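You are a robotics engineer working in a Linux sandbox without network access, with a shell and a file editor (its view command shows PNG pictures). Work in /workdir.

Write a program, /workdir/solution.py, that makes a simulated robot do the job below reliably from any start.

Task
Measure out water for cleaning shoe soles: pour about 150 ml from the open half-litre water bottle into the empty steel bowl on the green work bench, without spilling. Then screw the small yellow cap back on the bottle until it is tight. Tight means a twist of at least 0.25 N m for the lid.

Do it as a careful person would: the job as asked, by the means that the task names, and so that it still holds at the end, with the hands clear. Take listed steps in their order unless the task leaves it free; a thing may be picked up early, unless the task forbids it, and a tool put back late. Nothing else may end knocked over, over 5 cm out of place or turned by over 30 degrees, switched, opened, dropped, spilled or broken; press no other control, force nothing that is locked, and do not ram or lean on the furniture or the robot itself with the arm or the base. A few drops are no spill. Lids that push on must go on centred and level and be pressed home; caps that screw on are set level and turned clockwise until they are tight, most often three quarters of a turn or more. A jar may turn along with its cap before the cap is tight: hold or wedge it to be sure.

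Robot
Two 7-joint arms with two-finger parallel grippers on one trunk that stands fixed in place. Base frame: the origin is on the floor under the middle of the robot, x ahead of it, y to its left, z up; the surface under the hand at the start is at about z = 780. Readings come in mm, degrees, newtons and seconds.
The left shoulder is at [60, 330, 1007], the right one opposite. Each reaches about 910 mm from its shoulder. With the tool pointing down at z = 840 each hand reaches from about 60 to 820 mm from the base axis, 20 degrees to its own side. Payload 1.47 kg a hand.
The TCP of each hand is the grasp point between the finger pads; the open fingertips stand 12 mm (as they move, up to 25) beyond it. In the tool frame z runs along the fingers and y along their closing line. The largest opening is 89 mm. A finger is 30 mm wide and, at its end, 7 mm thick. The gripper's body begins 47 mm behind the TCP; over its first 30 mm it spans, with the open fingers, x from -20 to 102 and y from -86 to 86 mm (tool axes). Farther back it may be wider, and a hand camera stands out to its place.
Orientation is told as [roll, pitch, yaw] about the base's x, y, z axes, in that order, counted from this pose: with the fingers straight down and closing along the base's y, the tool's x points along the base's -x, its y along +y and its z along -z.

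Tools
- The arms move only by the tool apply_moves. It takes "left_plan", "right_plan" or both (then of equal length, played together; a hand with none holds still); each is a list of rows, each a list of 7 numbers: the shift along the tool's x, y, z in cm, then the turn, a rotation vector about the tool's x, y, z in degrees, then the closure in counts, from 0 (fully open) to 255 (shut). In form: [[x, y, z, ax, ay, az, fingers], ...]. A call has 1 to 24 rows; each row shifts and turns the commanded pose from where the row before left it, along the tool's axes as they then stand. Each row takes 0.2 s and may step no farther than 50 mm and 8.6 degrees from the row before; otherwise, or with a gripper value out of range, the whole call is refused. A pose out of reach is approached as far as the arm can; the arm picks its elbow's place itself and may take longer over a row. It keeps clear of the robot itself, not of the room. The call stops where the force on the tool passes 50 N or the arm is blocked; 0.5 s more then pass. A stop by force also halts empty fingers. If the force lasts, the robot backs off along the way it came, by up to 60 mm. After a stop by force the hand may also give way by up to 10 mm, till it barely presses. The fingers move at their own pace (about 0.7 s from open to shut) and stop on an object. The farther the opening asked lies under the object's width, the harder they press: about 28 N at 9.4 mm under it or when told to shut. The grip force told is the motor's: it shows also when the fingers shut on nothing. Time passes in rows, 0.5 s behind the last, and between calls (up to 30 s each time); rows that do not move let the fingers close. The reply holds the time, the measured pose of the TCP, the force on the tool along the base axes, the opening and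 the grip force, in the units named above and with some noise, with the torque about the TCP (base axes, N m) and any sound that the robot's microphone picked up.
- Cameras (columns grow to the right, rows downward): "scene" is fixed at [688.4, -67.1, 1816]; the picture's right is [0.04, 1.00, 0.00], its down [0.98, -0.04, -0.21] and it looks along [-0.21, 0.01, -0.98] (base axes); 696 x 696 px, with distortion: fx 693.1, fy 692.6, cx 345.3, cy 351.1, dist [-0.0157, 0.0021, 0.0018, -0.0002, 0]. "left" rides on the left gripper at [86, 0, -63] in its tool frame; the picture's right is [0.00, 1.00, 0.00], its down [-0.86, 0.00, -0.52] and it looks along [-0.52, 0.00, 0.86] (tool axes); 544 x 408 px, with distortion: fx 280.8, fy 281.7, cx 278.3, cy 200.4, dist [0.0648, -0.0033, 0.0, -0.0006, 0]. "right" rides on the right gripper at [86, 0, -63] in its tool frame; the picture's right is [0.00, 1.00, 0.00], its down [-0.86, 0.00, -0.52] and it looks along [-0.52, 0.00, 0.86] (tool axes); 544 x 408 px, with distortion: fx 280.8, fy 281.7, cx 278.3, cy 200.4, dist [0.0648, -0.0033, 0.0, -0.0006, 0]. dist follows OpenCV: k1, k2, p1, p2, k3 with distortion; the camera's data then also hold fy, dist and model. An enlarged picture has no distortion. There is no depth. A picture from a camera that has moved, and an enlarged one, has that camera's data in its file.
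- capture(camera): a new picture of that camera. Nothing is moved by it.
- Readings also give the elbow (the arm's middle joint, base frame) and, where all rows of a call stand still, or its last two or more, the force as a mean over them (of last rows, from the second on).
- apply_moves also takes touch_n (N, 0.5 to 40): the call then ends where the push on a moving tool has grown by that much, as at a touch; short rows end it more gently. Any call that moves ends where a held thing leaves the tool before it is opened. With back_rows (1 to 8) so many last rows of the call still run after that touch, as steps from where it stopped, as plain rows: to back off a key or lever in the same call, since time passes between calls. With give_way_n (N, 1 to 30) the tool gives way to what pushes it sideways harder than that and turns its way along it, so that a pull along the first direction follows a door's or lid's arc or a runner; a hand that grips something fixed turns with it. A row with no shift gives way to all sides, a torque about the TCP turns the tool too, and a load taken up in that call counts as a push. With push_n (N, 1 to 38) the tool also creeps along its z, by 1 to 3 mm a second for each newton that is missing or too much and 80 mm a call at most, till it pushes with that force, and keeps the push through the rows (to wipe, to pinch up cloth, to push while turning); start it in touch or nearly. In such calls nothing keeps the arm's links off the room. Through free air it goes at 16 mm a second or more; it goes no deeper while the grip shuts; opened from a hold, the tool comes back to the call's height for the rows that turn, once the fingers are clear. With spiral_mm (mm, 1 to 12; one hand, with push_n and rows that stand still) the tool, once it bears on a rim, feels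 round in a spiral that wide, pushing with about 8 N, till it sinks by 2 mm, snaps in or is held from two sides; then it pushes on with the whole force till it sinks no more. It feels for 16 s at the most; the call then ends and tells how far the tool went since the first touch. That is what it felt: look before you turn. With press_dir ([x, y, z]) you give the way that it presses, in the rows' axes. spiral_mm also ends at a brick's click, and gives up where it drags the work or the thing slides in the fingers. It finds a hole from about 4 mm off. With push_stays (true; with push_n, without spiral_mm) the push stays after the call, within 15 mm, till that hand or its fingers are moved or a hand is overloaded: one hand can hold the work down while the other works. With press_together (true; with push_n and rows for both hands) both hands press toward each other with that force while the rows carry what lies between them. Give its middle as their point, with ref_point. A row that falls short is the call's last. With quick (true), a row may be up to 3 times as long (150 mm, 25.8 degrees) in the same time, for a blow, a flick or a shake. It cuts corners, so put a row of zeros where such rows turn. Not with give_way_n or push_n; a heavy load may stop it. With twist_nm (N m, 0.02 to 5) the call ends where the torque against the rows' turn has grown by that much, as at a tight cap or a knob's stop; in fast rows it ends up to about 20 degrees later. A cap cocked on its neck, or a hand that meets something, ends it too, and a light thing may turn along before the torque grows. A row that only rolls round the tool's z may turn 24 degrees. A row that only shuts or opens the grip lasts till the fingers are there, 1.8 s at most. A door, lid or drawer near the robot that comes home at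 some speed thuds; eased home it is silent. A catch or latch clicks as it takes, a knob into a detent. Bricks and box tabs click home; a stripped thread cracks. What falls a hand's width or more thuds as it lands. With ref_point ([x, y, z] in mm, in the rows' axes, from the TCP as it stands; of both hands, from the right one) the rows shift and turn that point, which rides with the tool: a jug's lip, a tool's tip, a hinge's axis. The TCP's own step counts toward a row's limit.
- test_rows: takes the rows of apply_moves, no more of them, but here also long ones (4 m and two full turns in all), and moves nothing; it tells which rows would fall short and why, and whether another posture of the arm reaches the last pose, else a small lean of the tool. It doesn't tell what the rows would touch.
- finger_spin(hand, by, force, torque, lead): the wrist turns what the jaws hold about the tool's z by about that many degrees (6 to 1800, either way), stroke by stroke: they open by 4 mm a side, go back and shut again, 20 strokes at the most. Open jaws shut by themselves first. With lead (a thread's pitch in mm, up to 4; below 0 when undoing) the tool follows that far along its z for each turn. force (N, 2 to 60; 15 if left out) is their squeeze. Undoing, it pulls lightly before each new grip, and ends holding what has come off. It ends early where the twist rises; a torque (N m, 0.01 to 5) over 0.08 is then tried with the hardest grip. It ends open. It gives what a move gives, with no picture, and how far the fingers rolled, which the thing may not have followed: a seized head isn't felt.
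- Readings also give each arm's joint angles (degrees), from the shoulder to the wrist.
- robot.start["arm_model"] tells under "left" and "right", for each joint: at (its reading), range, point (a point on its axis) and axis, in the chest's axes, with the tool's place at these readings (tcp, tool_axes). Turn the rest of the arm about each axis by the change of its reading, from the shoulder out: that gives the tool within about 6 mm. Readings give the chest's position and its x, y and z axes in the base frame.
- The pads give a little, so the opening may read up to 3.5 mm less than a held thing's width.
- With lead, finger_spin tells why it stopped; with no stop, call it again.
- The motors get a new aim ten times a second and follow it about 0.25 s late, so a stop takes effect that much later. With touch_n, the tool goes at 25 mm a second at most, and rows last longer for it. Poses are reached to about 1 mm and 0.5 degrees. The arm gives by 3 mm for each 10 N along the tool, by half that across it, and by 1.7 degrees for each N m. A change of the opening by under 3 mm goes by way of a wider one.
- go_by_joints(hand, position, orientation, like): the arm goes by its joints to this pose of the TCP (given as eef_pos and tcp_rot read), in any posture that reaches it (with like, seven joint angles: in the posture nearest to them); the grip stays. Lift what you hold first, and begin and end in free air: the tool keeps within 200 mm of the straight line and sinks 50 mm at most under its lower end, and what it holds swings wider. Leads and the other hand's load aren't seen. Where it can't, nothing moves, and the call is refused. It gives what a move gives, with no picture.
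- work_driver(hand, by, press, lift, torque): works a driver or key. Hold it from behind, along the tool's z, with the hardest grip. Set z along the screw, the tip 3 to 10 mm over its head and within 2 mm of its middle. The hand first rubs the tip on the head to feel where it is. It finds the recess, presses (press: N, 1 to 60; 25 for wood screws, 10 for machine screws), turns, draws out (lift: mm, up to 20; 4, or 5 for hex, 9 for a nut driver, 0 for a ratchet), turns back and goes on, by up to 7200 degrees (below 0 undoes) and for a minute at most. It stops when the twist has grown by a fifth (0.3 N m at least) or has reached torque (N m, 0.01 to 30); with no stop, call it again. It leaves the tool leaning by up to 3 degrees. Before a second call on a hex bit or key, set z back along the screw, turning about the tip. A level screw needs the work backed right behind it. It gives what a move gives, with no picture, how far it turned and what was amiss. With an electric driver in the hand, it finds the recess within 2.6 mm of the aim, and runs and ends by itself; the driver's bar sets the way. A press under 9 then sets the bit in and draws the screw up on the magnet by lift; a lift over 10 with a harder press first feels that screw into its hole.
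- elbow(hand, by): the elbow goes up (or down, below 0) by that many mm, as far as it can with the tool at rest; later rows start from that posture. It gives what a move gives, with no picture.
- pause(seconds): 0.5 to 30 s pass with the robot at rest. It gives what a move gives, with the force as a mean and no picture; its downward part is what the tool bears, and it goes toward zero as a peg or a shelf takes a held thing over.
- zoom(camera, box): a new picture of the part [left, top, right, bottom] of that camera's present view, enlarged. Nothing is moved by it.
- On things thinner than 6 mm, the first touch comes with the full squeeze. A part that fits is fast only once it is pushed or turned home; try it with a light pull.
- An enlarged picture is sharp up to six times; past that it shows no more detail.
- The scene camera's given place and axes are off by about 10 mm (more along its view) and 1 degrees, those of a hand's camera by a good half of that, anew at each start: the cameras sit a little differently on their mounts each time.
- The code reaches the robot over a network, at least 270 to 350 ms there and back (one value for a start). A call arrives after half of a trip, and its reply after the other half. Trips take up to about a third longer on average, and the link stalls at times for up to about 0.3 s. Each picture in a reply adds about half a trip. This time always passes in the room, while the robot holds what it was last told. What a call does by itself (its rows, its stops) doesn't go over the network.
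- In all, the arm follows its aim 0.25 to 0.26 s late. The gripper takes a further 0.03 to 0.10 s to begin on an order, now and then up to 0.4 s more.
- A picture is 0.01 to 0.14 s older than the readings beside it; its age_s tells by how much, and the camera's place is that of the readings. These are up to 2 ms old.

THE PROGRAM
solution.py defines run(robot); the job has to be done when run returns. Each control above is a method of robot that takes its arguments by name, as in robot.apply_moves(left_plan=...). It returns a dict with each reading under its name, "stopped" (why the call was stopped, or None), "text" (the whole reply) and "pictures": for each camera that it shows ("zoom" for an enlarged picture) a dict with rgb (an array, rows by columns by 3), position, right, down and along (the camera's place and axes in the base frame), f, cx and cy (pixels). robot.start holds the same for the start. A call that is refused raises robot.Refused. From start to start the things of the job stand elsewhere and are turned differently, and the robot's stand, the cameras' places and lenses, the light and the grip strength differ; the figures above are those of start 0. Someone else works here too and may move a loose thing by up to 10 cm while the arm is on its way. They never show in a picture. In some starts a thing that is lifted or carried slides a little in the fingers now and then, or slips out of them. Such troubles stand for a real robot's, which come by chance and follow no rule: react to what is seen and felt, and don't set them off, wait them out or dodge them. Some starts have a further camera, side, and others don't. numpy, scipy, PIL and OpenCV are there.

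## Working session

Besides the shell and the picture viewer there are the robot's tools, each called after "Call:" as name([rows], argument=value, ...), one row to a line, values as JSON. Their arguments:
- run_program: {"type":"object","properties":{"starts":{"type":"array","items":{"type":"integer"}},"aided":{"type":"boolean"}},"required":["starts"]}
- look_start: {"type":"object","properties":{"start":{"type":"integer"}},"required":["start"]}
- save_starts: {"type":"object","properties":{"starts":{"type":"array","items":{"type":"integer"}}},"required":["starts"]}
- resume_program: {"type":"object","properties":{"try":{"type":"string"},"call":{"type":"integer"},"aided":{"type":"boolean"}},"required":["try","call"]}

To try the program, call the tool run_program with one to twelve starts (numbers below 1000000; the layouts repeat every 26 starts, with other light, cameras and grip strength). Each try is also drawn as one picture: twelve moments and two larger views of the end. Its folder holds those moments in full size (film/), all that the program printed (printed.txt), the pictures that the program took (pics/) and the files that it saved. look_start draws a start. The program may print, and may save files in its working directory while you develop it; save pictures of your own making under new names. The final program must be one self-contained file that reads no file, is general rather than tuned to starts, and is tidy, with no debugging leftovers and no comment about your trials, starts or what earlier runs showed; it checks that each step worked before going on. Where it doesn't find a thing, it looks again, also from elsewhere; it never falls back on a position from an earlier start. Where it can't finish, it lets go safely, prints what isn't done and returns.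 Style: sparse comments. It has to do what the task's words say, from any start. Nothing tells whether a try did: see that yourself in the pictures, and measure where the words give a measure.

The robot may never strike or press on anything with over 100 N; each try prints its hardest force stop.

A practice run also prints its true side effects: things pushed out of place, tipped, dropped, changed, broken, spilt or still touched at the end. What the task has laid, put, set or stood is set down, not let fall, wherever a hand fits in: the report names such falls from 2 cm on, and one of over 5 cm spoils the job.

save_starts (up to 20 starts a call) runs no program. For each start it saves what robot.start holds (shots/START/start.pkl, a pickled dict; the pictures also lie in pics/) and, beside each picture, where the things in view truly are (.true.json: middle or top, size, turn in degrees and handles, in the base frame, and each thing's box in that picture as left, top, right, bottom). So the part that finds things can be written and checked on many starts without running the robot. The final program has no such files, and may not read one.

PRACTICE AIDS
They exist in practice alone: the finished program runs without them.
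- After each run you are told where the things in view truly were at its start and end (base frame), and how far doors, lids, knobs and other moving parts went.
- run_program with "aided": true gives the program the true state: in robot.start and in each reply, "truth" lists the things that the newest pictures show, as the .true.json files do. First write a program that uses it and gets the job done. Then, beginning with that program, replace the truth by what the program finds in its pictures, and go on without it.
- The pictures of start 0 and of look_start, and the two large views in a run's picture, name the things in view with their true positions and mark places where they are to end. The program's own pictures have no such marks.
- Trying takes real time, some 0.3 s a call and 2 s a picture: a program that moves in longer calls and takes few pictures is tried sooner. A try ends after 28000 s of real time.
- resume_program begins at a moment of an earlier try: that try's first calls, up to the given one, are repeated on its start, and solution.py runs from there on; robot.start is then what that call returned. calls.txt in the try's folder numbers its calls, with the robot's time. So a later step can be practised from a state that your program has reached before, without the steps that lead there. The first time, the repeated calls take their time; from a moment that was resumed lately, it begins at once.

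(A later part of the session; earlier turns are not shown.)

View /workdir/view/s.jpg

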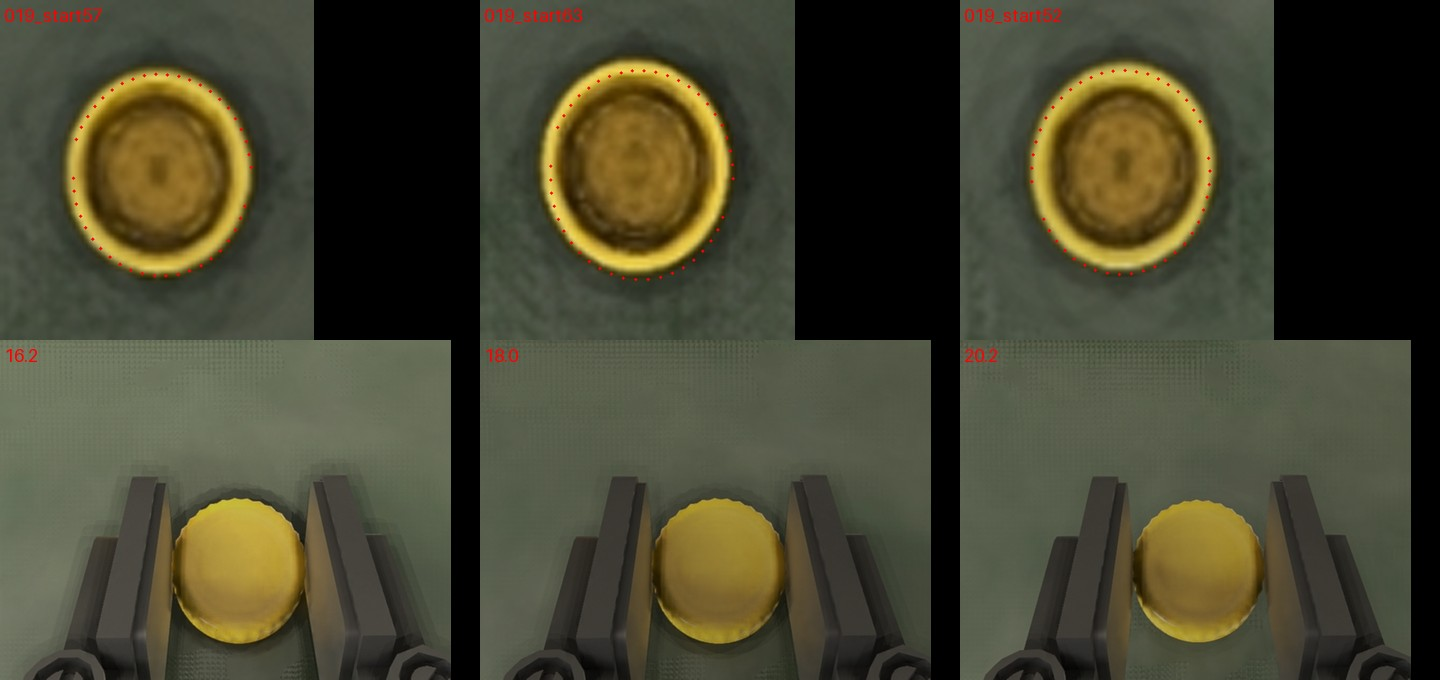

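```bash
cd /workdir && wc -l dev/*.py && cat dev/see.py
```

```text
   909 dev/act.py
   637 dev/act_v1.py
   766 dev/act_v2.py
    33 dev/ba.py
    59 dev/base.py
    10 dev/data.py
    72 dev/dbg.py
     6 dev/ed.py
    29 dev/geo.py
    45 dev/kin.py
     3 dev/layouts.py
    38 dev/load.py
   476 dev/see.py
   421 dev/see_v1.py
   429 dev/see_v2.py
    13 dev/sheet.py
    36 dev/sum.py
    16 dev/t_cap.py
    19 dev/t_find.py
    14 dev/t_held.py
    26 dev/t_label.py
    19 dev/t_moves.py
    28 dev/t_watch.py
    97 dev/vis.py
  4201 total
import re

import cv2
import numpy as np
from scipy.spatial.transform import Rotation

# Lengths in mm, angles in degrees, forces in N; heights of things are counted from their foot.
BENCH = 780.0
BOTTLE_R, BOTTLE_H, LABEL, COLLAR = 32.6, 213.0, (62.7, 110.5), 199.0
SQUEEZE = 0.94  # of the bottle between the fingers
BOWL_R, BOWL_H = 86.0, 66.0
CAP_R, CAP_H = 16.0, 13.0
CAP_PROFILE = np.array([[15.5, 0], [16, 1.5], [16, 9.5], [14.65, 12.7]]).T  # radii, heights
SEATED, SCREWED = 6.4, 3.0  # how far the cap drops over the lip, and how far the thread then draws it
CLUTTER_H = 40.0
BENCH_TINT = np.array([0.915, 1.0, 0.815])

LENS_AT = np.array([86.3, 0.0, -63.1])
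LENS_AXES = np.array([[0, 1, 0], [-0.8563, 0, -0.5165], [-0.5165, 0, 0.8563]]).T
UP = np.array([0.0, 0.0, 1.0])

CELL = 4.0
GRID = np.stack(np.meshgrid(np.arange(150, 1200, CELL), np.arange(-600, 800, CELL), indexing="ij"), -1)


def turn(vector):
    return Rotation.from_rotvec(vector, degrees=True).as_matrix()


def norm(v):
    return np.linalg.norm(v, axis=-1)


def ramp(x, low, high):
    return np.clip((x - low) / (high - low), 0, 1)


def at_height(xy, height):
    xy = np.asarray(xy, float)[..., :2]
    return np.concatenate([xy, np.full(xy.shape[:-1] + (1,), BENCH + height)], -1)


def circle(radius, angles):
    a = np.radians(angles)
    return radius * np.stack([np.cos(a), np.sin(a), 0 * a], -1)


def azimuth(v):
    return np.degrees(np.arctan2(v[..., 1], v[..., 0]))


def sample(image, uv):
    """Bilinear lookup; NaN outside the picture."""
    flat = np.asarray(uv, np.float32).reshape(-1, 2)
    padded = np.resize(flat, (len(flat) // 1000 + 1, 1000, 2))
    out = cv2.remap(image, padded, None, cv2.INTER_LINEAR, borderValue=(np.nan,) * 4)
    return out.reshape((-1,) + image.shape[2:])[:len(flat)].reshape(np.shape(uv)[:-1] + image.shape[2:])


class Mount:
    """What a hand camera's own data leave out: its true seat on the hand and its colour cast."""

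    def __init__(self):
        self.offset, self.shift, self.tilt, self.gain = np.zeros(3), np.zeros(3), np.zeros(3), np.ones(3)


class View:
    """A hand camera's picture with its geometry."""

    def __init__(self, picture, mount, opening):
        self.picture, self.opening = picture, opening
        u, _, vt = np.linalg.svd(np.array([picture["right"], picture["down"], picture["along"]], float).T)
        self.tool = u @ vt @ LENS_AXES.T
        self.tcp = np.array(picture["position"]) - self.tool @ LENS_AT - mount.offset
        self.eye = self.tcp + self.tool @ (LENS_AT + LENS_AXES @ mount.shift)
        self.axes = u @ vt @ turn(mount.tilt)
        self.focal = np.array([picture["f"], picture.get("fy", picture["f"])])
        self.centre = np.array([picture["cx"], picture["cy"]])
        self.dist = picture.get("dist", np.zeros(5))
        self.rgb = (picture["rgb"] * mount.gain).astype(np.float32)
        self.clear = np.ones(self.rgb.shape[:2], np.float32)
        self.hide_fingers()
        on_bench = self.rgb[..., 1][self.bench_tinted()]
        if len(on_bench) > 5000:
            self.rgb *= np.clip(92 / np.median(on_bench), 0.7, 1.3)

    def lens(self, q):
        xy = np.clip(q[..., :2] / np.maximum(q[..., 2:], 1e-3), -9, 9)
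        r2 = np.minimum((xy ** 2).sum(-1, keepdims=True), 3)
        k1, k2, p1, p2, k3 = self.dist
        gain = 1 + r2 * (k1 + r2 * (k2 + r2 * k3)) + 2 * (p2 * xy[..., :1] + p1 * xy[..., 1:])
        return (xy * gain + r2 * [p2, p1]) * self.focal + self.centre

    def project(self, points):
        return self.lens((points - self.eye) @ self.axes)

    def hide(self, corners):
        """Leaves out what a convex body with these corners covers."""
        uv = np.clip(self.project(corners), -9000, 9000).astype(np.int32)
        cv2.fillConvexPoly(self.clear, cv2.convexHull(uv), np.nan)

    def hide_fingers(self):
        tip = 15 + 13 * ramp(self.opening, 89, 50)
        for side in (-1, 1):
            corners = [[x, side * (self.opening / 2 + y), z] for x in (-17, 17)
                       for y, z in ((-2, tip), (11, tip), (-2, -50), (40, -50))]
            self.hide(self.tcp + np.array(corners) @ self.tool.T)

    def hide_bar(self, a, b, radius):
        rim = circle(radius, np.arange(0, 360, 20))[:, :2] @ np.linalg.svd((b - a)[None])[2][1:]
        self.hide(np.r_[a + rim, b + rim])

    def chroma(self):
        r, g, b = np.moveaxis(np.log(cv2.GaussianBlur(self.rgb, (0, 0), 0.7) + 10), -1, 0)
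        return r - g, g - b, g

    def yellow(self):
        warm, lack_blue, _ = self.chroma()
        return ramp(lack_blue, 0.35, 0.8) * ramp(warm, -0.15, 0) * ramp(warm, 0.42, 0.27)

    def green(self):
        warm, lack_blue, _ = self.chroma()
        return ramp(warm, -0.25, -0.45) * ramp(lack_blue, 0.15, 0.35)

    def pale(self):
        warm, lack_blue, light = self.chroma()
        return ramp(light, 4.7, 4.95) * ramp(lack_blue, 0.2, 0.1) * ramp(abs(warm), 0.2, 0.1)

    def bench_tinted(self):
        warm, lack_blue, light = self.chroma()
        return (warm < -0.02) & (warm > -0.35) & (lack_blue > 0.1) & (lack_blue < 0.5) & (light < 5.0)

    def stain_tinted(self):
        warm, lack_blue, light = self.chroma()
        return (abs(warm - 0.15) < 0.25) & (lack_blue > 0.12) & (abs(light - 4.55) < 0.27)

    def plan(self, image, height):
        """The image laid on the level plane at this height over the bench."""
        return sample(image.astype(np.float32) * self.clear, self.project(at_height(GRID, height)))


def normals(uv, inside):
    t = np.gradient(uv, axis=0)
    n = np.stack([t[:, 1], -t[:, 0]], -1)
    n /= norm(n)[:, None] + 1e-9
    return n * np.sign(((uv - inside) * n).sum(-1, keepdims=True))


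def curves(project, parts):
    """Pixels and outward normals of curves, each given with a point on its inner side."""
    uv = [project(points) for points, _ in parts]
    return np.concatenate(uv), np.concatenate([normals(u, project(p[1])) for u, p in zip(uv, parts)])


def step_across(image, blur):
    """Gives a function for how much the image rises along normals."""
    image = cv2.GaussianBlur(image.astype(np.float32), (0, 0), blur).reshape(image.shape)
    return lambda uv, n: sample(image, uv + blur * n) - sample(image, uv - blur * n)


def fit_outline(outline, edges, start, spread, reaches, floor):
    """Moves outline(x) -> (pixels, normals) onto edges; returns x and the share of the seen outline found."""
    start, spread = np.array(start, float), np.array(spread, float)
    x = start.copy()
    for reach in reaches:
        uv, n = outline(x)
        t = np.arange(-reach - 1, reach + 1.01, 0.5)
        strength = edges(uv[:, None] + t[:, None] * n[:, None], n[:, None])
        seen = np.isfinite(strength).all(1)
        strength = np.nan_to_num(strength)
        best = (strength * np.exp(-0.5 * (t / (1.5 * reach)) ** 2))[:, 1:-1].argmax(1) + 1
        a, b, c = (strength[np.arange(len(uv)), best + i] for i in (-1, 0, 1))
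        gap = t[best] + 0.25 * np.clip((a - c) / np.minimum(a - 2 * b + c, -1e-9), -1, 1)
        trust = (seen & (b > floor)) * np.minimum(b / (3 * floor), 1)
        slope = np.stack([((outline(x + d)[0] - uv) * n).sum(1) / 0.1 for d in 0.1 * np.eye(len(x))], 1)
        step = np.zeros(len(x))
        for scale in (reach, reach / 2, reach / 4, reach / 4):
            weighted = slope.T * trust / (1 + ((gap - slope @ step) / max(scale, 0.4)) ** 2) ** 2
            step = np.linalg.solve(weighted @ slope + np.diag(spread ** -2), weighted @ gap + (start - x) / spread ** 2)
        x = x + step
    found = (trust > 0) & (abs(gap - slope @ step) < 0.6 * reach)
    return x, found.sum() / max(seen.sum(), 0.4 * len(seen))


def calibrate(pictures, places, opening):
    """The camera's mount, from where it shows the open, empty fingers and how it shows the bench."""
    mount = Mount()
    views = [View(picture, mount, opening) for picture in pictures]
    parts = []
    for side in (-1, 1):
        for a, b, n in (([-14.9, 0.7, 8], [-14.9, 0.7, -24], 14), ([-11, 0.7, 11.3], [11, 0.7, 11.3], 8),
                        ([13.7, 2.7, 12.3], [13.7, 6.2, 12.3], 5), ([13.7, 9.3, 9], [13.7, 9.3, -1], 6),
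                        ([13.7, 10.2, -9], [13.7, 10.2, -22], 8)):
            edge = (np.r_[np.linspace(a, b, n), [[0, 3.7, -5]]] + [0, opening / 2, 0]) * [1, side, 1]
            edge = (edge - LENS_AT) @ LENS_AXES
            parts.append((edge[:-1], edge[-1]))
    light = np.dstack([np.log(view.rgb.mean(2) + 12) for view in views[:4]])

    def outline(x):
        return curves(lambda q: views[0].lens((q - x[:3]) @ turn(x[3:])), parts)

    def edges(blur):
        rise = step_across(light, blur)
        return lambda uv, n: np.tanh(rise(uv, n) / 0.5).mean(-1)

    steps = np.arange(-18, 18.1, 1.5)
    shifts = np.stack(np.meshgrid(steps, steps, steps), -1).reshape(-1, 3)
    shifted = views[0].lens(np.concatenate([part[0] for part in parts]) - shifts[:, None])
    score = np.nan_to_num(edges(2.5)(shifted, outline(np.zeros(6))[1]), nan=0.1).mean(1)
    x, share = fit_outline(outline, edges(1.0), np.r_[shifts[score.argmax()], 0, 0, 0],
                           (5, 5, 5, 0.1, 0.1, 0.15), (6, 4, 3, 2, 2), 0.05)
    mount.shift, mount.tilt = x[:3], x[3:]
    mount.offset = np.median([view.tcp - place for view, place in zip(views, places)], 0)

    colours = np.concatenate([sample(v.rgb, v.project(at_height(GRID[::3, ::3], 0))).reshape(-1, 3) for v in views])
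    tint = colours / (colours[:, 1:2] + 1)
    greenish = (tint[:, 0] < 1.03) & (tint[:, 2] < 0.9) & (tint[:, 2] > 0.6) & (colours[:, 1] < 150)
    if greenish.any():
        mount.gain = BENCH_TINT * 92 / np.median(colours[greenish], 0)
    return mount, share


def ring_mean(plan, inner, outer):
    """Mean of a plan between two radii round each cell; NaN where most of that is unseen."""
    steps = np.arange(-(outer // CELL), outer // CELL + 1) * CELL
    radius = np.hypot(*np.meshgrid(steps, steps))
    kernel = ((radius >= inner) & (radius <= outer)).astype(np.float32)
    total, count = (cv2.filter2D(a.astype(np.float32), -1, kernel / kernel.sum(), borderType=cv2.BORDER_CONSTANT)
                    for a in (np.nan_to_num(plan), np.isfinite(plan)))
    return np.where(count > 0.3, total / np.maximum(count, 0.1), np.nan)


def mean_seen(plans):
    count = np.isfinite(plans).sum(0)
    return np.where(count > 0, np.nansum(plans, 0) / np.maximum(count, 1), np.nan)


def peaks(score, floor, where, count=3):
    score = np.nan_to_num(score) * where
    for _ in range(count):
        cell = np.unravel_index(score.argmax(), score.shape)
        if score[cell] < floor:
            return
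        yield GRID[cell].copy()
        score = score * (norm(GRID - GRID[cell]) > 40)


def cheapest(cost):
    return GRID[np.unravel_index(cost.argmin(), cost.shape)].copy()


def fit_model(view, model, edges, foot, axis, shifts, tilts, spread, size, likeness=None):
    """Tries the model at these shifts and tilts (about the fingers' closing line), then fits its outline.

    size is the finest detail, in mm, that the model has right. Gives foot, axis and the share of the outline found.
    """
    blur = max(1.0, size * view.focal[0] / norm(foot - view.eye))
    hinge, rough = view.tool[:, 1], edges(view, 1.5 * blur)
    pivot = view.tcp if len(tilts) > 1 else foot

    def placed(x):
        tilt = turn(hinge * x[3])
        return pivot + tilt @ (foot - pivot) + x[:3], tilt @ axis

    best = -np.inf, None
    for tilt in tilts:
        pose = placed(np.array([0, 0, 0, tilt]))
        parts = model(view, *pose)
        uv = view.project(np.concatenate([part[0] for part in parts]) + shifts[:, None])
        score = np.tanh(4 * np.nan_to_num(rough(uv, curves(view.project, parts)[1]))).mean(1)
        if likeness:
            score += likeness(pose[0] + shifts, pose[1])
        if score.max() > best[0]:
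            best = score.max(), np.r_[shifts[score.argmax()], tilt]
    x, share = fit_outline(lambda x: curves(view.project, model(view, *placed(x))), edges(view, blur),
                           best[1], spread, blur * np.array([4, 3, 2.5]), 0.06)
    DBG.append(round(float(share), 2))  # dbg
    return *placed(x), share


def patch(u, v, reach, step):
    steps = np.arange(-reach, reach + step / 2, step)
    return (steps[:, None, None] * u + steps[:, None] * v).reshape(-1, 3)


def locate(views, model, edges, guess, reach=36, enough=0.7):
    """Where an upright thing stands, near a guess: the mean over the views that show it, or None."""
    foot, places, weights = at_height(guess, 0), [], []
    for view in views:
        if np.isfinite(sample(view.clear, curves(view.project, model(view, foot, UP))[0])).mean() > 0.3:
            place, _, share = fit_model(view, model, edges, foot, UP, patch(*np.eye(3)[:2], reach, reach / 24), [0],
                                        (10, 10, 0.2, 0.01), 0.5 if model is bottle_curves else 0.25)
            if share > enough:
                places.append(place[:2])
                weights.append(norm(place - view.eye) ** -2)
    return np.average(places, 0, weights) if places else None


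def any_edges(view, blur):
    rise = step_across(view.rgb * view.clear[..., None] / 200, blur)
    return lambda uv, n: norm(rise(uv, n))


def label_edges(view, blur):
    """Any edge at the flanks of a bottle upright in the picture, but only a green one across it."""
    flank, across = any_edges(view, blur), step_across(0.6 * view.chroma()[0], blur)
    return lambda uv, n: np.where(abs(n[..., 0]) > 0.9, flank(uv, n), across(uv, n))


def pale_edges(view, blur):
    return step_across(-view.rgb[..., 2] * view.clear / 150, blur)


def yellow_edges(view, blur):
    red, green, blue = np.moveaxis(view.rgb, -1, 0)
    return step_across((blue - (red + green) / 2) / (green + 60) * view.clear, blur)


def facing(view, point, axis):
    """Axes at a point of a round thing: toward the camera, across, and along its own axis."""
    toward = view.eye - point - axis * ((view.eye - point) @ axis)
    toward /= norm(toward)
    return np.array([toward, np.cross(axis, toward), axis])


def bowl_curves(view, foot, axis):
    middle = foot + BOWL_H * axis
    return [(middle + circle(BOWL_R, np.arange(0, 360, 6)) @ facing(view, foot, axis), middle)]


def bottle_curves(view, foot, axis, squeeze=1.0):
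    """The bottle's two flanks, the ends of its label and the near side of its foot."""
    frame = facing(view, foot, axis)
    half = np.degrees(np.arccos(BOTTLE_R / max((view.eye - foot) @ frame[0], 40)))
    front = np.linspace(-55, 55, 14)
    parts = [(circle(BOTTLE_R, front) + height * UP, circle(BOTTLE_R, 0) + 85 * UP) for height in LABEL]
    parts.append((circle(BOTTLE_R - 2.7, front) + 2 * UP, circle(BOTTLE_R, 0) + 30 * UP))
    ribs = np.array([9, 12, 15, 18, 27.5, 29.5, 38.5, 40.5, 49.5, 51.5])
    for side in (-half, half):
        for radius, heights in ((BOTTLE_R - 0.6, ribs), (BOTTLE_R, np.linspace(LABEL[0] + 2, LABEL[1] - 2, 12))):
            parts.append((circle(radius, side) + heights[:, None] * UP, 60 * UP))
    frame[1] *= squeeze
    return [(foot + points @ frame, foot + inside @ frame) for points, inside in parts]


def gripped_bottle_curves(view, foot, axis):
    return bottle_curves(view, foot, axis, (view.opening + 1) / (2 * BOTTLE_R))


def cap_curves(view, foot, axis):
    """The near and the far arc of the cap's outline."""
    frame, arcs = facing(view, foot, axis), []
    toward, _, above = frame @ (view.eye - foot)
    for arc in (np.linspace(-80, 80, 22), np.linspace(100, 260, 22)):
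        outward = circle(1, arc)
        radius, height = CAP_PROFILE[:, np.argmax(CAP_PROFILE[0] - outward[:, :1] * CAP_PROFILE[1] * toward / above, 1)]
        arcs.append((foot + (radius[:, None] * outward + height[:, None] * UP) @ frame, foot + axis * CAP_H / 2))
    return arcs


def collar_curves(view, foot, axis):
    """Both edges of the near half of the yellow collar on the bottle's neck."""
    frame = facing(view, foot, axis)
    outer, inner = np.linspace(-95, 95, 30), np.linspace(-60, 60, 14)
    return [(foot + (circle(15.5, outer) + (COLLAR - 1) * UP) @ frame, foot + COLLAR * axis),
            (foot + (circle(14.3, inner) + (COLLAR + 3) * UP) @ frame, foot + COLLAR * axis + 90 * frame[0])]


def collar_rim_curves(view, foot, axis):
    return collar_curves(view, foot, axis)[:1]


def cap_top_curves(view, foot, axis):
    """The far arc of the top of a cap that is screwed down on the bottle."""
    return cap_curves(view, foot + (BOTTLE_H - SEATED - SCREWED) * axis, axis)[1:]


class Label:
    """The print on the bottle as a hand's camera sees it before gripping; it tells later how far the bottle has slid."""

    def __init__(self, view, foot):
        angles, heights = np.meshgrid(np.arange(-48, 49, 8.0), np.arange(LABEL[0] - 4, LABEL[1] + 2, 3.0))
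        points = circle(BOTTLE_R, angles) + heights[..., None] * UP
        ink = sample(self.ink_in(view), view.project(foot + points @ facing(view, foot, UP)))
        shown = np.isfinite(ink[..., 0])
        self.points, self.ink = points[shown] * [1, SQUEEZE, 1], ink[shown]

    @staticmethod
    def ink_in(view):
        warm, _, light = view.chroma()
        green, fine, coarse = (cv2.GaussianBlur(image, (0, 0), blur)
                               for image, blur in ((ramp(warm, -0.12, -0.4), 5), (light, 5), (light, 15)))
        return np.dstack([green, 0.7 * (fine - coarse)])

    def likeness(self, view):
        """Gives a function for how well the print agrees with the view, for feet and an axis."""
        ink = self.ink_in(view)

        def score(feet, axis):
            seen = sample(ink, view.project(feet[:, None] + self.points @ facing(view, feet.mean(0), axis)))
            return -12 * np.nan_to_num((seen - self.ink) ** 2, nan=0.02).mean((1, 2))
        return score


def first_found(places):
    return next((place for place in places if place is not None), None)


def find_bowl(views, where):
    plan = mean_seen([view.plan(view.pale(), BOWL_H) for view in views])
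    score = ring_mean(plan, 0, BOWL_R - 6) - ring_mean(plan, BOWL_R + 6, BOWL_R + 26)
    return first_found(locate(views, bowl_curves, pale_edges, xy) for xy in peaks(score, 0.3, where))


def find_bottle(views, where):
    body = [np.maximum(view.pale(), view.green()) for view in views]
    inside = mean_seen([view.plan(image, height) for view, image in zip(views, body) for height in (10, 40, 70, 100)])
    around = np.fmin.reduce([view.plan(image, 0) for view, image in zip(views, body)])
    collar = mean_seen([view.plan(cv2.dilate(view.yellow(), np.ones((7, 7))), COLLAR) for view in views])
    score = ring_mean(inside, 0, BOTTLE_R - 5) - ring_mean(around, BOTTLE_R + 6, BOTTLE_R + 20)
    score *= 0.6 + 0.4 * np.nan_to_num(collar, nan=0.5)
    return first_found(locate(views, bottle_curves, any_edges, xy) for xy in peaks(score, 0.3, where))


def find_cap(views, where):
    scores = []
    for view in views:
        plan, bench = view.plan(view.yellow(), CAP_H / 2), view.plan(view.bench_tinted(), 0)
        score = ring_mean(plan, 0, CAP_R - 3) - 1.5 * ring_mean(plan, CAP_R + 10, CAP_R + 22)
        scores.append(score * ramp(ring_mean(bench, CAP_R + 10, CAP_R + 50), 0.2, 0.5))
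    return first_found(locate(views, cap_curves, yellow_edges, xy, 12, 0.6)
                       for xy in peaks(np.fmax.reduce(scores), 0.4, where))


def shows_hollow(view, cap):
    """Whether the cap lies upside down: then its inside is darker than its rim."""
    def light(radii):
        rings = [circle(radius, np.arange(0, 360, 10)) for radius in radii]
        return sample(view.rgb[..., 1], view.project(at_height(cap, CAP_H) + rings))
    return np.percentile(light((3, 6, 9)), 25) < 0.8 * np.median(light((12, 13, 14, 15)).max(0))


def grown(plan, radius):
    size = 2 * round(radius / CELL) + 1
    return cv2.dilate(plan.astype(np.uint8), cv2.getStructuringElement(cv2.MORPH_ELLIPSE, (size, size)))


def look_up(plan, xy):
    cell = np.clip(np.rint((np.asarray(xy)[..., :2] - GRID[0, 0]) / CELL).astype(int), 0, np.array(plan.shape) - 1)
    return plan[cell[..., 0], cell[..., 1]]


class Bench:
    """Where the bench top is, and where on it other things stand."""

    def __init__(self):
        self.green = np.zeros(GRID.shape[:2], bool)
        self.clutter = np.zeros(GRID.shape[:2], bool)
        self.margin = np.zeros(GRID.shape[:2])

    def see_top(self, views):
        green = np.fmax.reduce([view.plan(view.bench_tinted(), 0) for view in views])
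        self.green |= cv2.medianBlur((green > 0.5).astype(np.uint8), 5) > 0
        _, labels, stats, _ = cv2.connectedComponentsWithStats(self.green.astype(np.uint8))
        if len(stats) > 1:
            cells = cv2.findNonZero((labels == 1 + stats[1:, cv2.CC_STAT_AREA].argmax()).astype(np.uint8))
            top = cv2.fillConvexPoly(np.zeros(labels.shape, np.uint8), cv2.convexHull(cells), 1)
            self.margin = CELL * cv2.distanceTransform(top, cv2.DIST_L2, 5)

    def see_clutter(self, views):
        green = np.fmax.reduce([view.plan(view.bench_tinted(), 0) for view in views])
        stain = np.fmin.reduce([view.plan(view.stain_tinted(), 0) for view in views])
        self.clutter = cv2.medianBlur(((green < 0.5) & (stain < 0.5) & (self.margin > 30)).astype(np.uint8), 5) > 0


DBG = []  # dbg
```

```bash
cd /workdir && sed -n 1,520p dev/act.py
```

```text
FINGERS_DOWN = np.diag([-1.0, 1.0, -1.0])
SHOULDER = {"left": np.array([60.0, 330.0]), "right": np.array([60.0, -330.0])}
OPEN, AJAR, ROUND_CAP, SHUT = 0, 95, 125, 255
FINGER_REACH = 24.5
HAND_OUTLINE = np.array([[x, side * y, z] for side in (-1, 0, 1) for x, y, z in (
    (-15, 36, 22), (15, 36, 22), (0, 60, -10), (-20, 86, -47), (20, 86, -47), (102, 20, -47), (102, 20, -80),
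    (-42, 40, -100), (42, 40, -100), (-45, 40, -170), (-120, 40, -247), (-120, 40, -300))])
LOOKOUT, SECOND_LOOKOUT = np.array([570.0, -240, 1300]), np.array([470.0, -380, 1260])

GRASP_H, GRASP_PITCH = 97.0, 25.0
CLEARANCE, MOST_SLIDE = 13.0, 28.0
WANTED_ML, N_PER_ML = 150.0, 0.00981
FLOW_WEIGHT, FLOW_TILT, ML_PER_DEGREE = 4.14, 78.3, 20.5  # a bottle of this weight begins to pour at this tilt

OVER_BOTTLE = BOTTLE_H + 35
CAPPING_REACH = (400.0, 645.0)
SEATING_LEAN, FLIPPING_LEAN = 30, 60
TIGHT_NM, TWIST_NM = 0.3, 0.4


class Trouble(Exception):
    """A step can't be finished."""


class Setback(Trouble):
    """A step went wrong but may be tried again."""


def yawed(angle):
    return turn([0, 0, angle])


def aim(heading, pitch, roll=0.0):
    """Tool axes with the fingers pitched below this heading; the camera is underneath, or on top at roll 180."""
    return yawed(heading) @ turn([0, pitch - 90, 0]) @ FINGERS_DOWN @ yawed(roll)


def turn_of(axes):
    return Rotation.from_matrix(axes).as_rotvec(degrees=True)


def angle_of(axes):
    return norm(turn_of(axes))


def tilt_of(axes):
    return np.degrees(np.arccos(np.clip(axes[2, 2], -1, 1)))


def between(a, b, t):
    return a[0] + t * (b[0] - a[0]), a[1] @ turn(t * turn_of(a[1].T @ b[1]))


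class Hand:
    """One arm. A pose is (place, axes), of the TCP or, while a thing is held, of that thing."""

    def __init__(self, robot, name):
        self.robot, self.name, self.shoulder = robot, name, SHOULDER[name]
        self.mount, self.closure = Mount(), OPEN
        self.sight = robot.start["pictures"][name]
        self.hold(None)
        self.read(robot.start)
        self.ordered = self.measured

    def read(self, reply):
        axes = Rotation.from_euler("xyz", reply[self.name + "_tcp_rot"], degrees=True).as_matrix() @ FINGERS_DOWN
        self.measured = np.array(reply[self.name + "_eef_pos"], float), axes
        self.opening, self.elbow = reply[self.name + "_opening"], np.array(reply[self.name + "_elbow"], float)
        self.wrist_roll = reply[self.name + "_joint angles"][6]
        self.reply = reply  # dbg

    def hold(self, width, pose=None):
        """Notes that a thing of this width is held at this pose, or with None that nothing is."""
        self.width, self.load = width, (np.zeros(3), np.eye(3))
        if width:
            place, axes = self.measured
            self.load = (pose[0] - place) @ axes, axes.T @ pose[1]
        self.first_load = self.load

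    def pose(self, tool=None):
        place, axes = tool or self.measured
        return place + axes @ self.load[0], axes @ self.load[1]

    def tool_for(self, pose):
        axes = pose[1] @ self.load[1].T
        return pose[0] - axes @ self.load[0], axes

    def plan(self, tools):
        rows, (place, axes) = [], self.ordered
        for to_place, to_axes in tools:
            row = [*(to_place - place) @ axes / 10, *turn_of(axes.T @ to_axes)]
            rows.append([*map(float, row), self.closure])
            place, axes = to_place, to_axes
        return {self.name + "_plan": rows}

    def reaches(self, *poses):
        reply = self.robot.test_rows(**self.plan([self.tool_for(pose) for pose in poses]))
        return not any("fall short" in key for key in reply)

    def settle(self, reply, tool):
        """Takes in the reply to a move toward this tool pose; tells whether the hand got there."""
        self.read(reply)
        there = norm(tool[0] - self.measured[0]) < 6 and angle_of(tool[1].T @ self.measured[1]) < 3
        exact = there and not reply["stopped"] and not any("out of reach" in key for key in reply)
        self.ordered = between(tool, self.measured, 0.3 if exact else 1)
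        if not exact and 'force on the tool changed' not in str(reply['stopped']): note("off", self.name, self.measured[0] - tool[0], extra(reply))  # dbg
        if self.width and abs(self.opening - self.width) > 6:
            self.hold(None)
            raise Setback(f"the {self.name} hand lost its hold")
        return there and not reply["stopped"]

    def try_go(self, place, axes=None, mm=40.0, degrees=7.5, **options):
        """Moves in a straight line, easing in and out, at no more than these steps a row."""
        start = self.pose(self.ordered)
        end = np.array(place, float), start[1] if axes is None else axes
        rows = max(1.5 * norm(end[0] - start[0]) / mm, 1.5 * angle_of(start[1].T @ end[1]) / degrees, 1)
        calls = int(np.ceil(rows / 24))
        t = np.linspace(0, 1, int(np.ceil(rows / calls)) + 1)[1:]
        for call in range(calls):
            tools = [self.tool_for(between(start, end, (call + s) / calls)) for s in t * t * (3 - 2 * t)]
            if not self.settle(self.robot.apply_moves(**self.plan(tools), **options), tools[-1]):
                return False
        return True

    def go(self, place, axes=None, **pace):
        if not self.try_go(place, axes, **pace) and not self.try_go(place, axes, **pace):
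            raise Setback(f"the {self.name} arm can't get where it should")

    def lower(self, mm, force):
        """Goes down slowly by up to that much; tells whether it ended at a touch."""
        place, axes = self.ordered
        tools = [(place - depth * UP, axes) for depth in np.linspace(0, mm, min(int(mm / 0.7), 24) + 1)[1:]]
        reply = self.robot.apply_moves(**self.plan(tools), touch_n=force)
        self.settle(reply, tools[-1])
        return bool(reply["stopped"])

    def feel_in(self, force, radius):
        """Feels round in a spiral, pressing down, till the held thing sinks."""
        reply = self.robot.apply_moves(**self.plan([self.ordered] * 2), push_n=force, spiral_mm=radius,
                                       press_dir=(-UP @ self.ordered[1]).tolist())
        self.settle(reply, self.ordered)
        self.ordered = self.measured

    def spin(self, by, **options):
        """Turns a cap along its thread; gives how far the fingers rolled and the twist that stopped them."""
        reply = self.robot.finger_spin(hand=self.name, by=by, lead=float(np.copysign(SCREWED, by)), **options)
        self.settle(reply, self.ordered)
        self.ordered = self.measured
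        why = reply["stopped"] or ""
        slipping = re.search(r"at about ([\d.]+) N m", why)
        twist = options.get("torque", 0) if "torque asked for" in why else float(slipping[1]) if slipping else 0
        return reply.get("fingers rolled", 0), twist

    def by_joints(self, place, axes, like):
        angles = Rotation.from_matrix(axes @ FINGERS_DOWN).as_euler("xyz", degrees=True)
        reply = self.robot.go_by_joints(hand=self.name, position=list(place), orientation=angles.tolist(), like=like)
        if not self.settle(reply, (np.array(place, float), axes)):
            raise Setback(f"the {self.name} arm can't get where it should")

    def grip(self, closure):
        self.hold(None)
        self.closure = closure
        self.settle(self.robot.apply_moves(**self.plan([self.ordered])), self.ordered)

    def weigh(self, seconds):
        reply = self.robot.pause(seconds=seconds)
        self.settle(reply, self.ordered)
        return -reply[self.name + "_mean force"][2]

    def look(self):
        return keep(self, self.robot.capture(camera=self.name)["pictures"][self.name])  # dbg
        return View(self.robot.capture(camera=self.name)["pictures"][self.name], self.mount, self.opening)

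    def look_at_fingertips(self, below=0):
        whole = View(self.sight, self.mount, self.opening)
        u, v = whole.project(whole.tcp + whole.tool @ (30 * UP - below * UP @ self.measured[1])).astype(int).tolist()
        reply = self.robot.zoom(camera=self.name, box=[u - 120, v - 90, u + 120, v + 90])
        return keep(self, reply["pictures"]["zoom"])  # dbg
        return View(reply["pictures"]["zoom"], self.mount, self.opening)

    def hide_in(self, view):
        """Leaves this arm out of the other hand's view."""
        place, axes = self.measured
        tip, palm, camera, flange, wrist = place + np.array([
            [0, 0, 25], [0, 0, -100], LENS_AT + [20, 0, 0], [0, 0, -290], circle(-76, self.wrist_roll) - 247 * UP]) @ axes.T
        for a, b, radius in ((tip, palm, 45), (palm, flange, 50), (palm, camera, 28), (flange, wrist, 55),
                             (wrist, self.elbow, 70)):
            view.hide_bar(a, b, radius)

    def see_load(self, view, model, edges, foot_below, ahead, up, tilts, size, likeness=None):
        """Measures anew how the held thing sits in the fingers; tells whether the view showed it."""
        view.clear[:] = 1
        self.measured = view.tcp, view.tool
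        place, axes = view.tcp + view.tool @ self.first_load[0], view.tool @ self.first_load[1]
        shifts = np.stack(np.meshgrid(ahead, (-0.7, 0, 0.7), up), -1).reshape(-1, 3) @ axes.T
        foot, axis, share = fit_model(view, model, edges, place - foot_below * axes[:, 2], axes[:, 2], shifts, tilts,
                                      (3, 3, 3, 3), size, likeness)
        if share > 0.4:
            hinge = np.cross(axes[:, 2], axis)
            axes = turn(hinge * np.degrees(np.arcsin(norm(hinge))) / (norm(hinge) + 1e-9)) @ axes
            self.load = (foot + foot_below * axis - view.tcp) @ view.tool, view.tool.T @ axes
        return share > 0.4

    def slide(self):
        """How far the held thing has moved since it was gripped: ahead, aside and up, and by what angle."""
        (place, axes), (first_place, first_axes) = self.load, self.first_load
        return *(place - first_place) @ first_axes, angle_of(first_axes.T @ axes)


class Job:
    def __init__(self, robot):
        self.robot = robot
        self.left, self.right = Hand(robot, "left"), Hand(robot, "right")
        self.bench = Bench()
        self.bottle = self.bowl = self.cap = self.label = self.full_weight = None
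        self.watching = self.firm = self.upturned = False
        self.poured = 0.0
        self.to_do = ["pouring 150 ml into the bowl", "screwing the cap on"]

    # Looking

    def survey(self):
        views = []
        for hand in (self.left, self.right):
            pictures, places = [self.robot.start["pictures"][hand.name]], [hand.measured[0]]
            if hand.opening < 85:
                hand.grip(OPEN)
                pictures, places = [], []
            side = np.sign(hand.shoulder[1])
            for outward, pitch in ((0, 66), (55, 52), (0, 80)):
                hand.go([400, side * (200 + outward), 1150], aim(side * outward, pitch))
                pictures.append(hand.look().picture)
                places.append(hand.measured[0])
                hand.mount, share = calibrate(pictures, places, hand.opening)
                if share > 0.8:
                    break
            note("mount", hand.mount.shift, hand.mount.offset, share)  # dbg
            views += [View(picture, hand.mount, hand.opening) for picture in pictures]
        self.bench.see_top(views)
        places = []
        for find, name in ((find_bottle, "bottle"), (find_bowl, "bowl"), (find_cap, "cap")):
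            place = find(views, self.bench.margin > 0)
            places.append(self.search(find, name) if place is None else place)
        self.bottle, self.bowl, self.cap = places
        note("survey", err(self.bottle, "water bottle"), err(self.bowl, "steel water bowl"), err(self.cap, "lid"))  # dbg
        views.append(self.watch(self.bowl))
        self.bench.see_top(views[-1:])
        for view in views:
            for place, radius, height in zip(places, (BOTTLE_R, BOWL_R, CAP_R), (BOTTLE_H, BOWL_H, CAP_H)):
                view.hide_bar(at_height(place, 0), at_height(place, height), radius + 12)
        self.bench.see_clutter(views)
        draw_map(self, views[-1])  # dbg

    def watch(self, target, station=LOOKOUT):
        """The right camera's view of a place from high up, without what the left arm and its load cover."""
        hand = self.right
        if not self.watching:
            hand.by_joints([540, -280, 1300], aim(45, 25, 180), [-13, -23, 0, 112, 60, 63, -74])
            self.watching = True
        way = target - station[:2]
        heading = np.clip(azimuth(way), -20, 95)
        pitch = np.clip(np.degrees(np.arctan2(station[2] - 700, way @ circle(1, heading)[:2])) - 28, 15, 75)
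        pose = station, aim(heading, pitch, 180)
        if norm(pose[0] - hand.measured[0]) > 5 or angle_of(pose[1].T @ hand.measured[1]) > 5:
            hand.try_go(*hand.pose(pose))
        view = hand.look()
        self.left.hide_in(view)
        if self.left.width:
            place, axes = self.left.pose()
            view.hide_bar(place - GRASP_H * axes[:, 2], place + (BOTTLE_H - GRASP_H - 20) * axes[:, 2], BOTTLE_R + 4)
        return view

    def station_near(self, target):
        """A station from which the right camera looks over the left hand, while that is low."""
        way = target - self.right.shoulder
        return at_height(self.right.shoulder + way / norm(way) * np.clip(norm(way) - 330, 420, 680), 600)

    def look_round(self, find, near):
        looks = []
        if near is not None:
            stations = [self.station_near(near)] if self.left.width else []
            looks = [(near, station) for station in stations + [LOOKOUT, SECOND_LOOKOUT]]
        looks += [(np.array(target), LOOKOUT) for target in ((700, 150), (750, -250), (400, 100), (450, -250))]
        for target, station in looks:
            view = self.watch(target, station)
            self.bench.see_top([view])
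            zones = [(self.bench.margin > 0) & (norm(GRID - target) < radius) for radius in (130, 600)]
            place = first_found(find([view], zone) for zone in zones)
            if place is not None:
                return place

    def search(self, find, name, near=None):
        """Looks for a thing where it was last seen, then all over the bench, then with the left arm drawn back."""
        place = self.look_round(find, near)
        if place is None and self.left.width:
            self.leave_bottle(self.left)
            place = self.look_round(find, near)
        note("search", name, place, err(place, dict(cap="lid", bowl="steel water bowl", bottle="water bottle")[name]))  # dbg
        if place is None:
            raise Trouble(f"the {name} is nowhere to be seen")
        return place

    # Room on the bench

    def heights(self, radius):
        """Plan of the tallest thing within a radius of each cell, the bottle left out."""
        return np.maximum.reduce([CLUTTER_H * grown(self.bench.clutter, radius),
                                  BOWL_H * (norm(GRID - self.bowl) < BOWL_R + radius),
                                  CAP_H * (norm(GRID - self.cap) < CAP_R + radius) * (self.right.width is None)])

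    def lift_needed(self, places, headings):
        """How far the held bottle must be off the bench at these places for it and the camera to pass."""
        camera = np.asarray(places)[..., :2] - circle(93, headings)[..., :2]
        return np.maximum(look_up(self.heights(BOTTLE_R + 12), places), look_up(self.heights(38), camera) - 24)

    @staticmethod
    def heading_at(hand, place):
        return azimuth(place - hand.shoulder) + 10 * np.sign(hand.shoulder[1])

    @staticmethod
    def handy(hand, place):
        return abs(norm(place - hand.shoulder) - 680) < 170

    def can_stand(self, places, headings):
        return (self.lift_needed(places, headings) <= 0) & (look_up(self.bench.margin, places) > 55)

    def free_spot(self, hand, cost):
        """The cheapest place to stand the bottle that is free and well on the bench."""
        free = self.can_stand(GRID, self.heading_at(hand, GRID)) & self.handy(hand, GRID) & self.handy(self.left, GRID)
        cost = cost + 0.2 * norm(GRID - self.bottle) + 100 * ramp(self.bench.margin, 100, 55)
        cost += 60 * (self.heights(BOTTLE_R + 45) > 0) + 1e4 * ~free
        if cost.min() >= 1e4:
            raise Trouble("there is no free place for the bottle")
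        return cheapest(cost)

    def route(self, hand, start, end, headings):
        """The halfway point of a short way that needs the least lift, and that lift."""
        detours = patch(*np.eye(3)[:2], 200, 20)[:, :2]
        corners = (start + end) / 2 + detours
        ways = np.concatenate([np.linspace(start, corners, 20), np.linspace(corners, end, 20)])
        lifts = self.lift_needed(ways, np.linspace(*headings, 40)[:, None]).max(0)
        barred = (norm(detours) > 0) & ~(self.handy(hand, corners) & (look_up(self.bench.margin, corners) > 45))
        best = np.argmin(12 * lifts + norm(corners - start) + norm(corners - end) + 0.1 * norm(detours) + 1e4 * barred)
        return corners[best], lifts[best]

    # The bottle

    def grasp_heading(self, hand):
        """A heading from which the hand can take the bottle by its side, or None."""
        middle, blocked = at_height(self.bottle, GRASP_H), self.heights(38)
        back = np.arange(0, 121, 15.0)

        def cost(heading):
            camera = self.bottle - (93 + 0.9 * back[:, None]) * circle(1, heading)[:2]
            return 10 * max(0, (look_up(blocked, camera) - 24 - 0.42 * back).max()) + abs(heading - headings[0])

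        headings = self.heading_at(hand, self.bottle) + np.array([0, -10, 10, -20, 20, -35, 35, -50, 50])
        for heading in sorted(headings, key=cost):
            axes = aim(heading, GRASP_PITCH)
            if hand.reaches((middle - 200 * axes[:, 2], axes), (middle + 4 * axes[:, 2], axes)):
                return heading

    def close_in(self, hand, heading, distances):
        """Goes in on the standing bottle, looking at each distance, and grips it; False if it isn't there."""
        axes = aim(heading, GRASP_PITCH)
        for back in distances:
            hand.go(at_height(self.bottle, GRASP_H) - back * axes[:, 2], axes, mm=min(40, 10 + back / 4))
            view = hand.look()
            view.clear[:] = 1
            seen = locate([view], bottle_curves, any_edges, self.bottle, 12 + back / 8, 0.55)
            note("close_in", back, err(seen, "water bottle"))  # dbg
            if seen is None:
                return False
            shift, self.bottle = norm(seen - self.bottle), seen
        if shift > 1.5:
            hand.go(at_height(self.bottle, GRASP_H) - 2 * axes[:, 2], axes, mm=5)
        hand.grip(SHUT)
        if abs(hand.opening - 2 * SQUEEZE * BOTTLE_R) > 5:
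            hand.grip(OPEN)
            return False
        hand.hold(hand.opening, (at_height(self.bottle, GRASP_H), yawed(heading)))
        self.label, self.firm = Label(view, at_height(self.bottle, 0)), True
        return True

    def take_bottle(self, hand):
        for _ in range(5):
            if hand is self.right:
                hand.by_joints([600, -330, 1120], aim(-15, 30), [0, -10, 0, 125, -85, 10, -90])
                self.watching = False
            heading = self.grasp_heading(hand)
            if heading is None and hand is self.right:
                raise Trouble("the bottle is out of reach")
            if heading is None:
                self.fetch_bottle()
            elif self.close_in(hand, heading, (200, 110, 55, 2)):
                return
            else:
                self.leave_bottle(hand)
            self.bottle = self.search(find_bottle, "bottle", self.bottle)
        raise Trouble("the bottle can't be gripped")

    def retake_bottle(self):
        self.leave_bottle(self.left)
        self.bottle = self.search(find_bottle, "bottle", self.bottle)
        self.take_bottle(self.left)

    def fetch_bottle(self):
        """The right hand brings the bottle within the left one's reach."""
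        if self.right.width:
            self.put_cap_down()
        try:
            self.take_bottle(self.right)
            far = ramp(norm(GRID - self.left.shoulder), 780, 850)
            self.stand_bottle(self.right, self.free_spot(self.right, 200 * far))
        except Setback as setback:
            print(f"Trying again: {setback}.")
        self.leave_bottle(self.right)

    def leave_bottle(self, hand):
        """Stands the bottle if it is held, lets go and draws the hand back."""
        if hand.width and self.off_bench(hand):
            try:
                self.set_upright(hand)
                self.stand_bottle(hand, self.free_spot(hand, 0))
            except Trouble:
                if hand.width:
                    self.set_down(hand)
        hand.grip(OPEN)
        place, axes = hand.measured
        if place[2] < BENCH + OVER_BOTTLE:
            hand.try_go(place - circle(90, azimuth(axes[:, 2])) + 125 * UP, mm=25)
            hand.try_go(at_height(hand.measured[0], 300))
        if hand is self.left:
            if self.watching:
                self.right.try_go(LOOKOUT)
            hand.go([400, 250, 1150], aim(0, 66))

    def see_bottle(self, hand):
        """Measures how the bottle sits in the hand, and notes whether that is still a good hold."""
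        view = hand.look()
        seen = hand.see_load(view, gripped_bottle_curves, label_edges, GRASP_H, np.arange(-9, 25, 1.5),
                             np.arange(-44, 12, 2), np.arange(-36, 37, 4), 0.55, self.label.likeness(view))
        ahead, _, up, tilt = hand.slide()
        self.firm = seen and abs(ahead) < 11 and abs(up) < MOST_SLIDE and tilt < 15
        note("see_bottle", self.firm, np.array(hand.slide()), err3(hand.pose()[0] + 9.5 * hand.pose()[1][:, 2], "water bottle"), tilt_of(hand.pose()[1]), (truth("water bottle") or [0])[-1])  # dbg

    def lift(self, hand, height):
        """Brings the bottle's middle to this height, and again if it slides down in the fingers."""
        for _ in range(4):
            hand.go([*hand.pose()[0][:2], height], mm=8)
            self.see_bottle(hand)
            if hand.pose()[0][2] > height - 4:
                return
        raise Setback("the bottle keeps sliding down")

    def move_bottle(self, hand, place, axes):
        """Moves the lifted bottle, stopping to lift it again where it slides down onto the bench."""
        for _ in range(5):
            arrived = hand.try_go(place, axes, degrees=5, touch_n=3.5)
            self.see_bottle(hand)
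            if hand.pose()[0][2] < place[2] - 4:
                self.lift(hand, place[2])
            elif arrived:
                return
        raise Setback("the bottle can't be brought where it should be")

    def carry(self, hand, place, heading, go_on=None):
        """Takes the bottle to a place, upright and low over the bench; False if go_on() halts it on the way."""
        start, axes = hand.pose()
        first = azimuth(axes[:, 0])
        corner, lift = self.route(hand, start[:2], place, (first, heading))
        height = BENCH + GRASP_H + CLEARANCE + lift
        note("carry", start, place, lift + CLEARANCE, corner - (start[:2] + place) / 2)  # dbg
        for goal, heading in ((corner, (first + heading) / 2), (place, heading)):
            if hand.pose()[0][2] < height - 4:
                self.lift(hand, height)
            if not self.firm and self.can_stand(self.bottle, azimuth(hand.pose()[1][:, 0])):
                self.set_down(hand)
                self.grip_anew(hand)
                self.lift(hand, height)
            self.move_bottle(hand, np.r_[goal, height], yawed(heading))
            self.bottle = goal
            if go_on and not go_on():
                return False
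        return True

    @staticmethod
    def off_bench(hand):
        return hand.pose()[0][2] > BENCH + GRASP_H + 5

    def set_down(self, hand):
        place, axes = hand.pose()
        hand.try_go(at_height(place, GRASP_H + 9), yawed(azimuth(axes[:, 0])), degrees=3, touch_n=3.5)
        if not (hand.lower(15, 2.5) or hand.lower(16, 2.5)):
            print("The bench wasn't felt under the bottle.")
        self.bottle = hand.pose()[0][:2]
        note("set_down", hand.pose()[0][2] - BENCH - GRASP_H, err(self.bottle, "water bottle"))  # dbg

    def stand_bottle(self, hand, place):
        self.carry(hand, place, self.heading_at(hand, place))
        self.set_down(hand)

    def grip_anew(self, hand):
        """Lets the set-down bottle stand by itself and takes it again, square in the fingers."""
        heading = azimuth(hand.pose()[1][:, 0])
        hand.grip(OPEN)
        if not self.close_in(hand, heading, (4,)):
            raise Setback("the bottle isn't between the fingers")

    # Pouring

    @staticmethod
    def tipped(tip, heading, tilt):
        return turn(tilt * circle(1, tip + 90)) @ yawed(heading)

    def can_pour(self, middle, tip, heading):
        return self.left.reaches(*[(middle, self.tipped(tip, heading, tilt)) for tilt in (0, 30, 60, 90)])
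```

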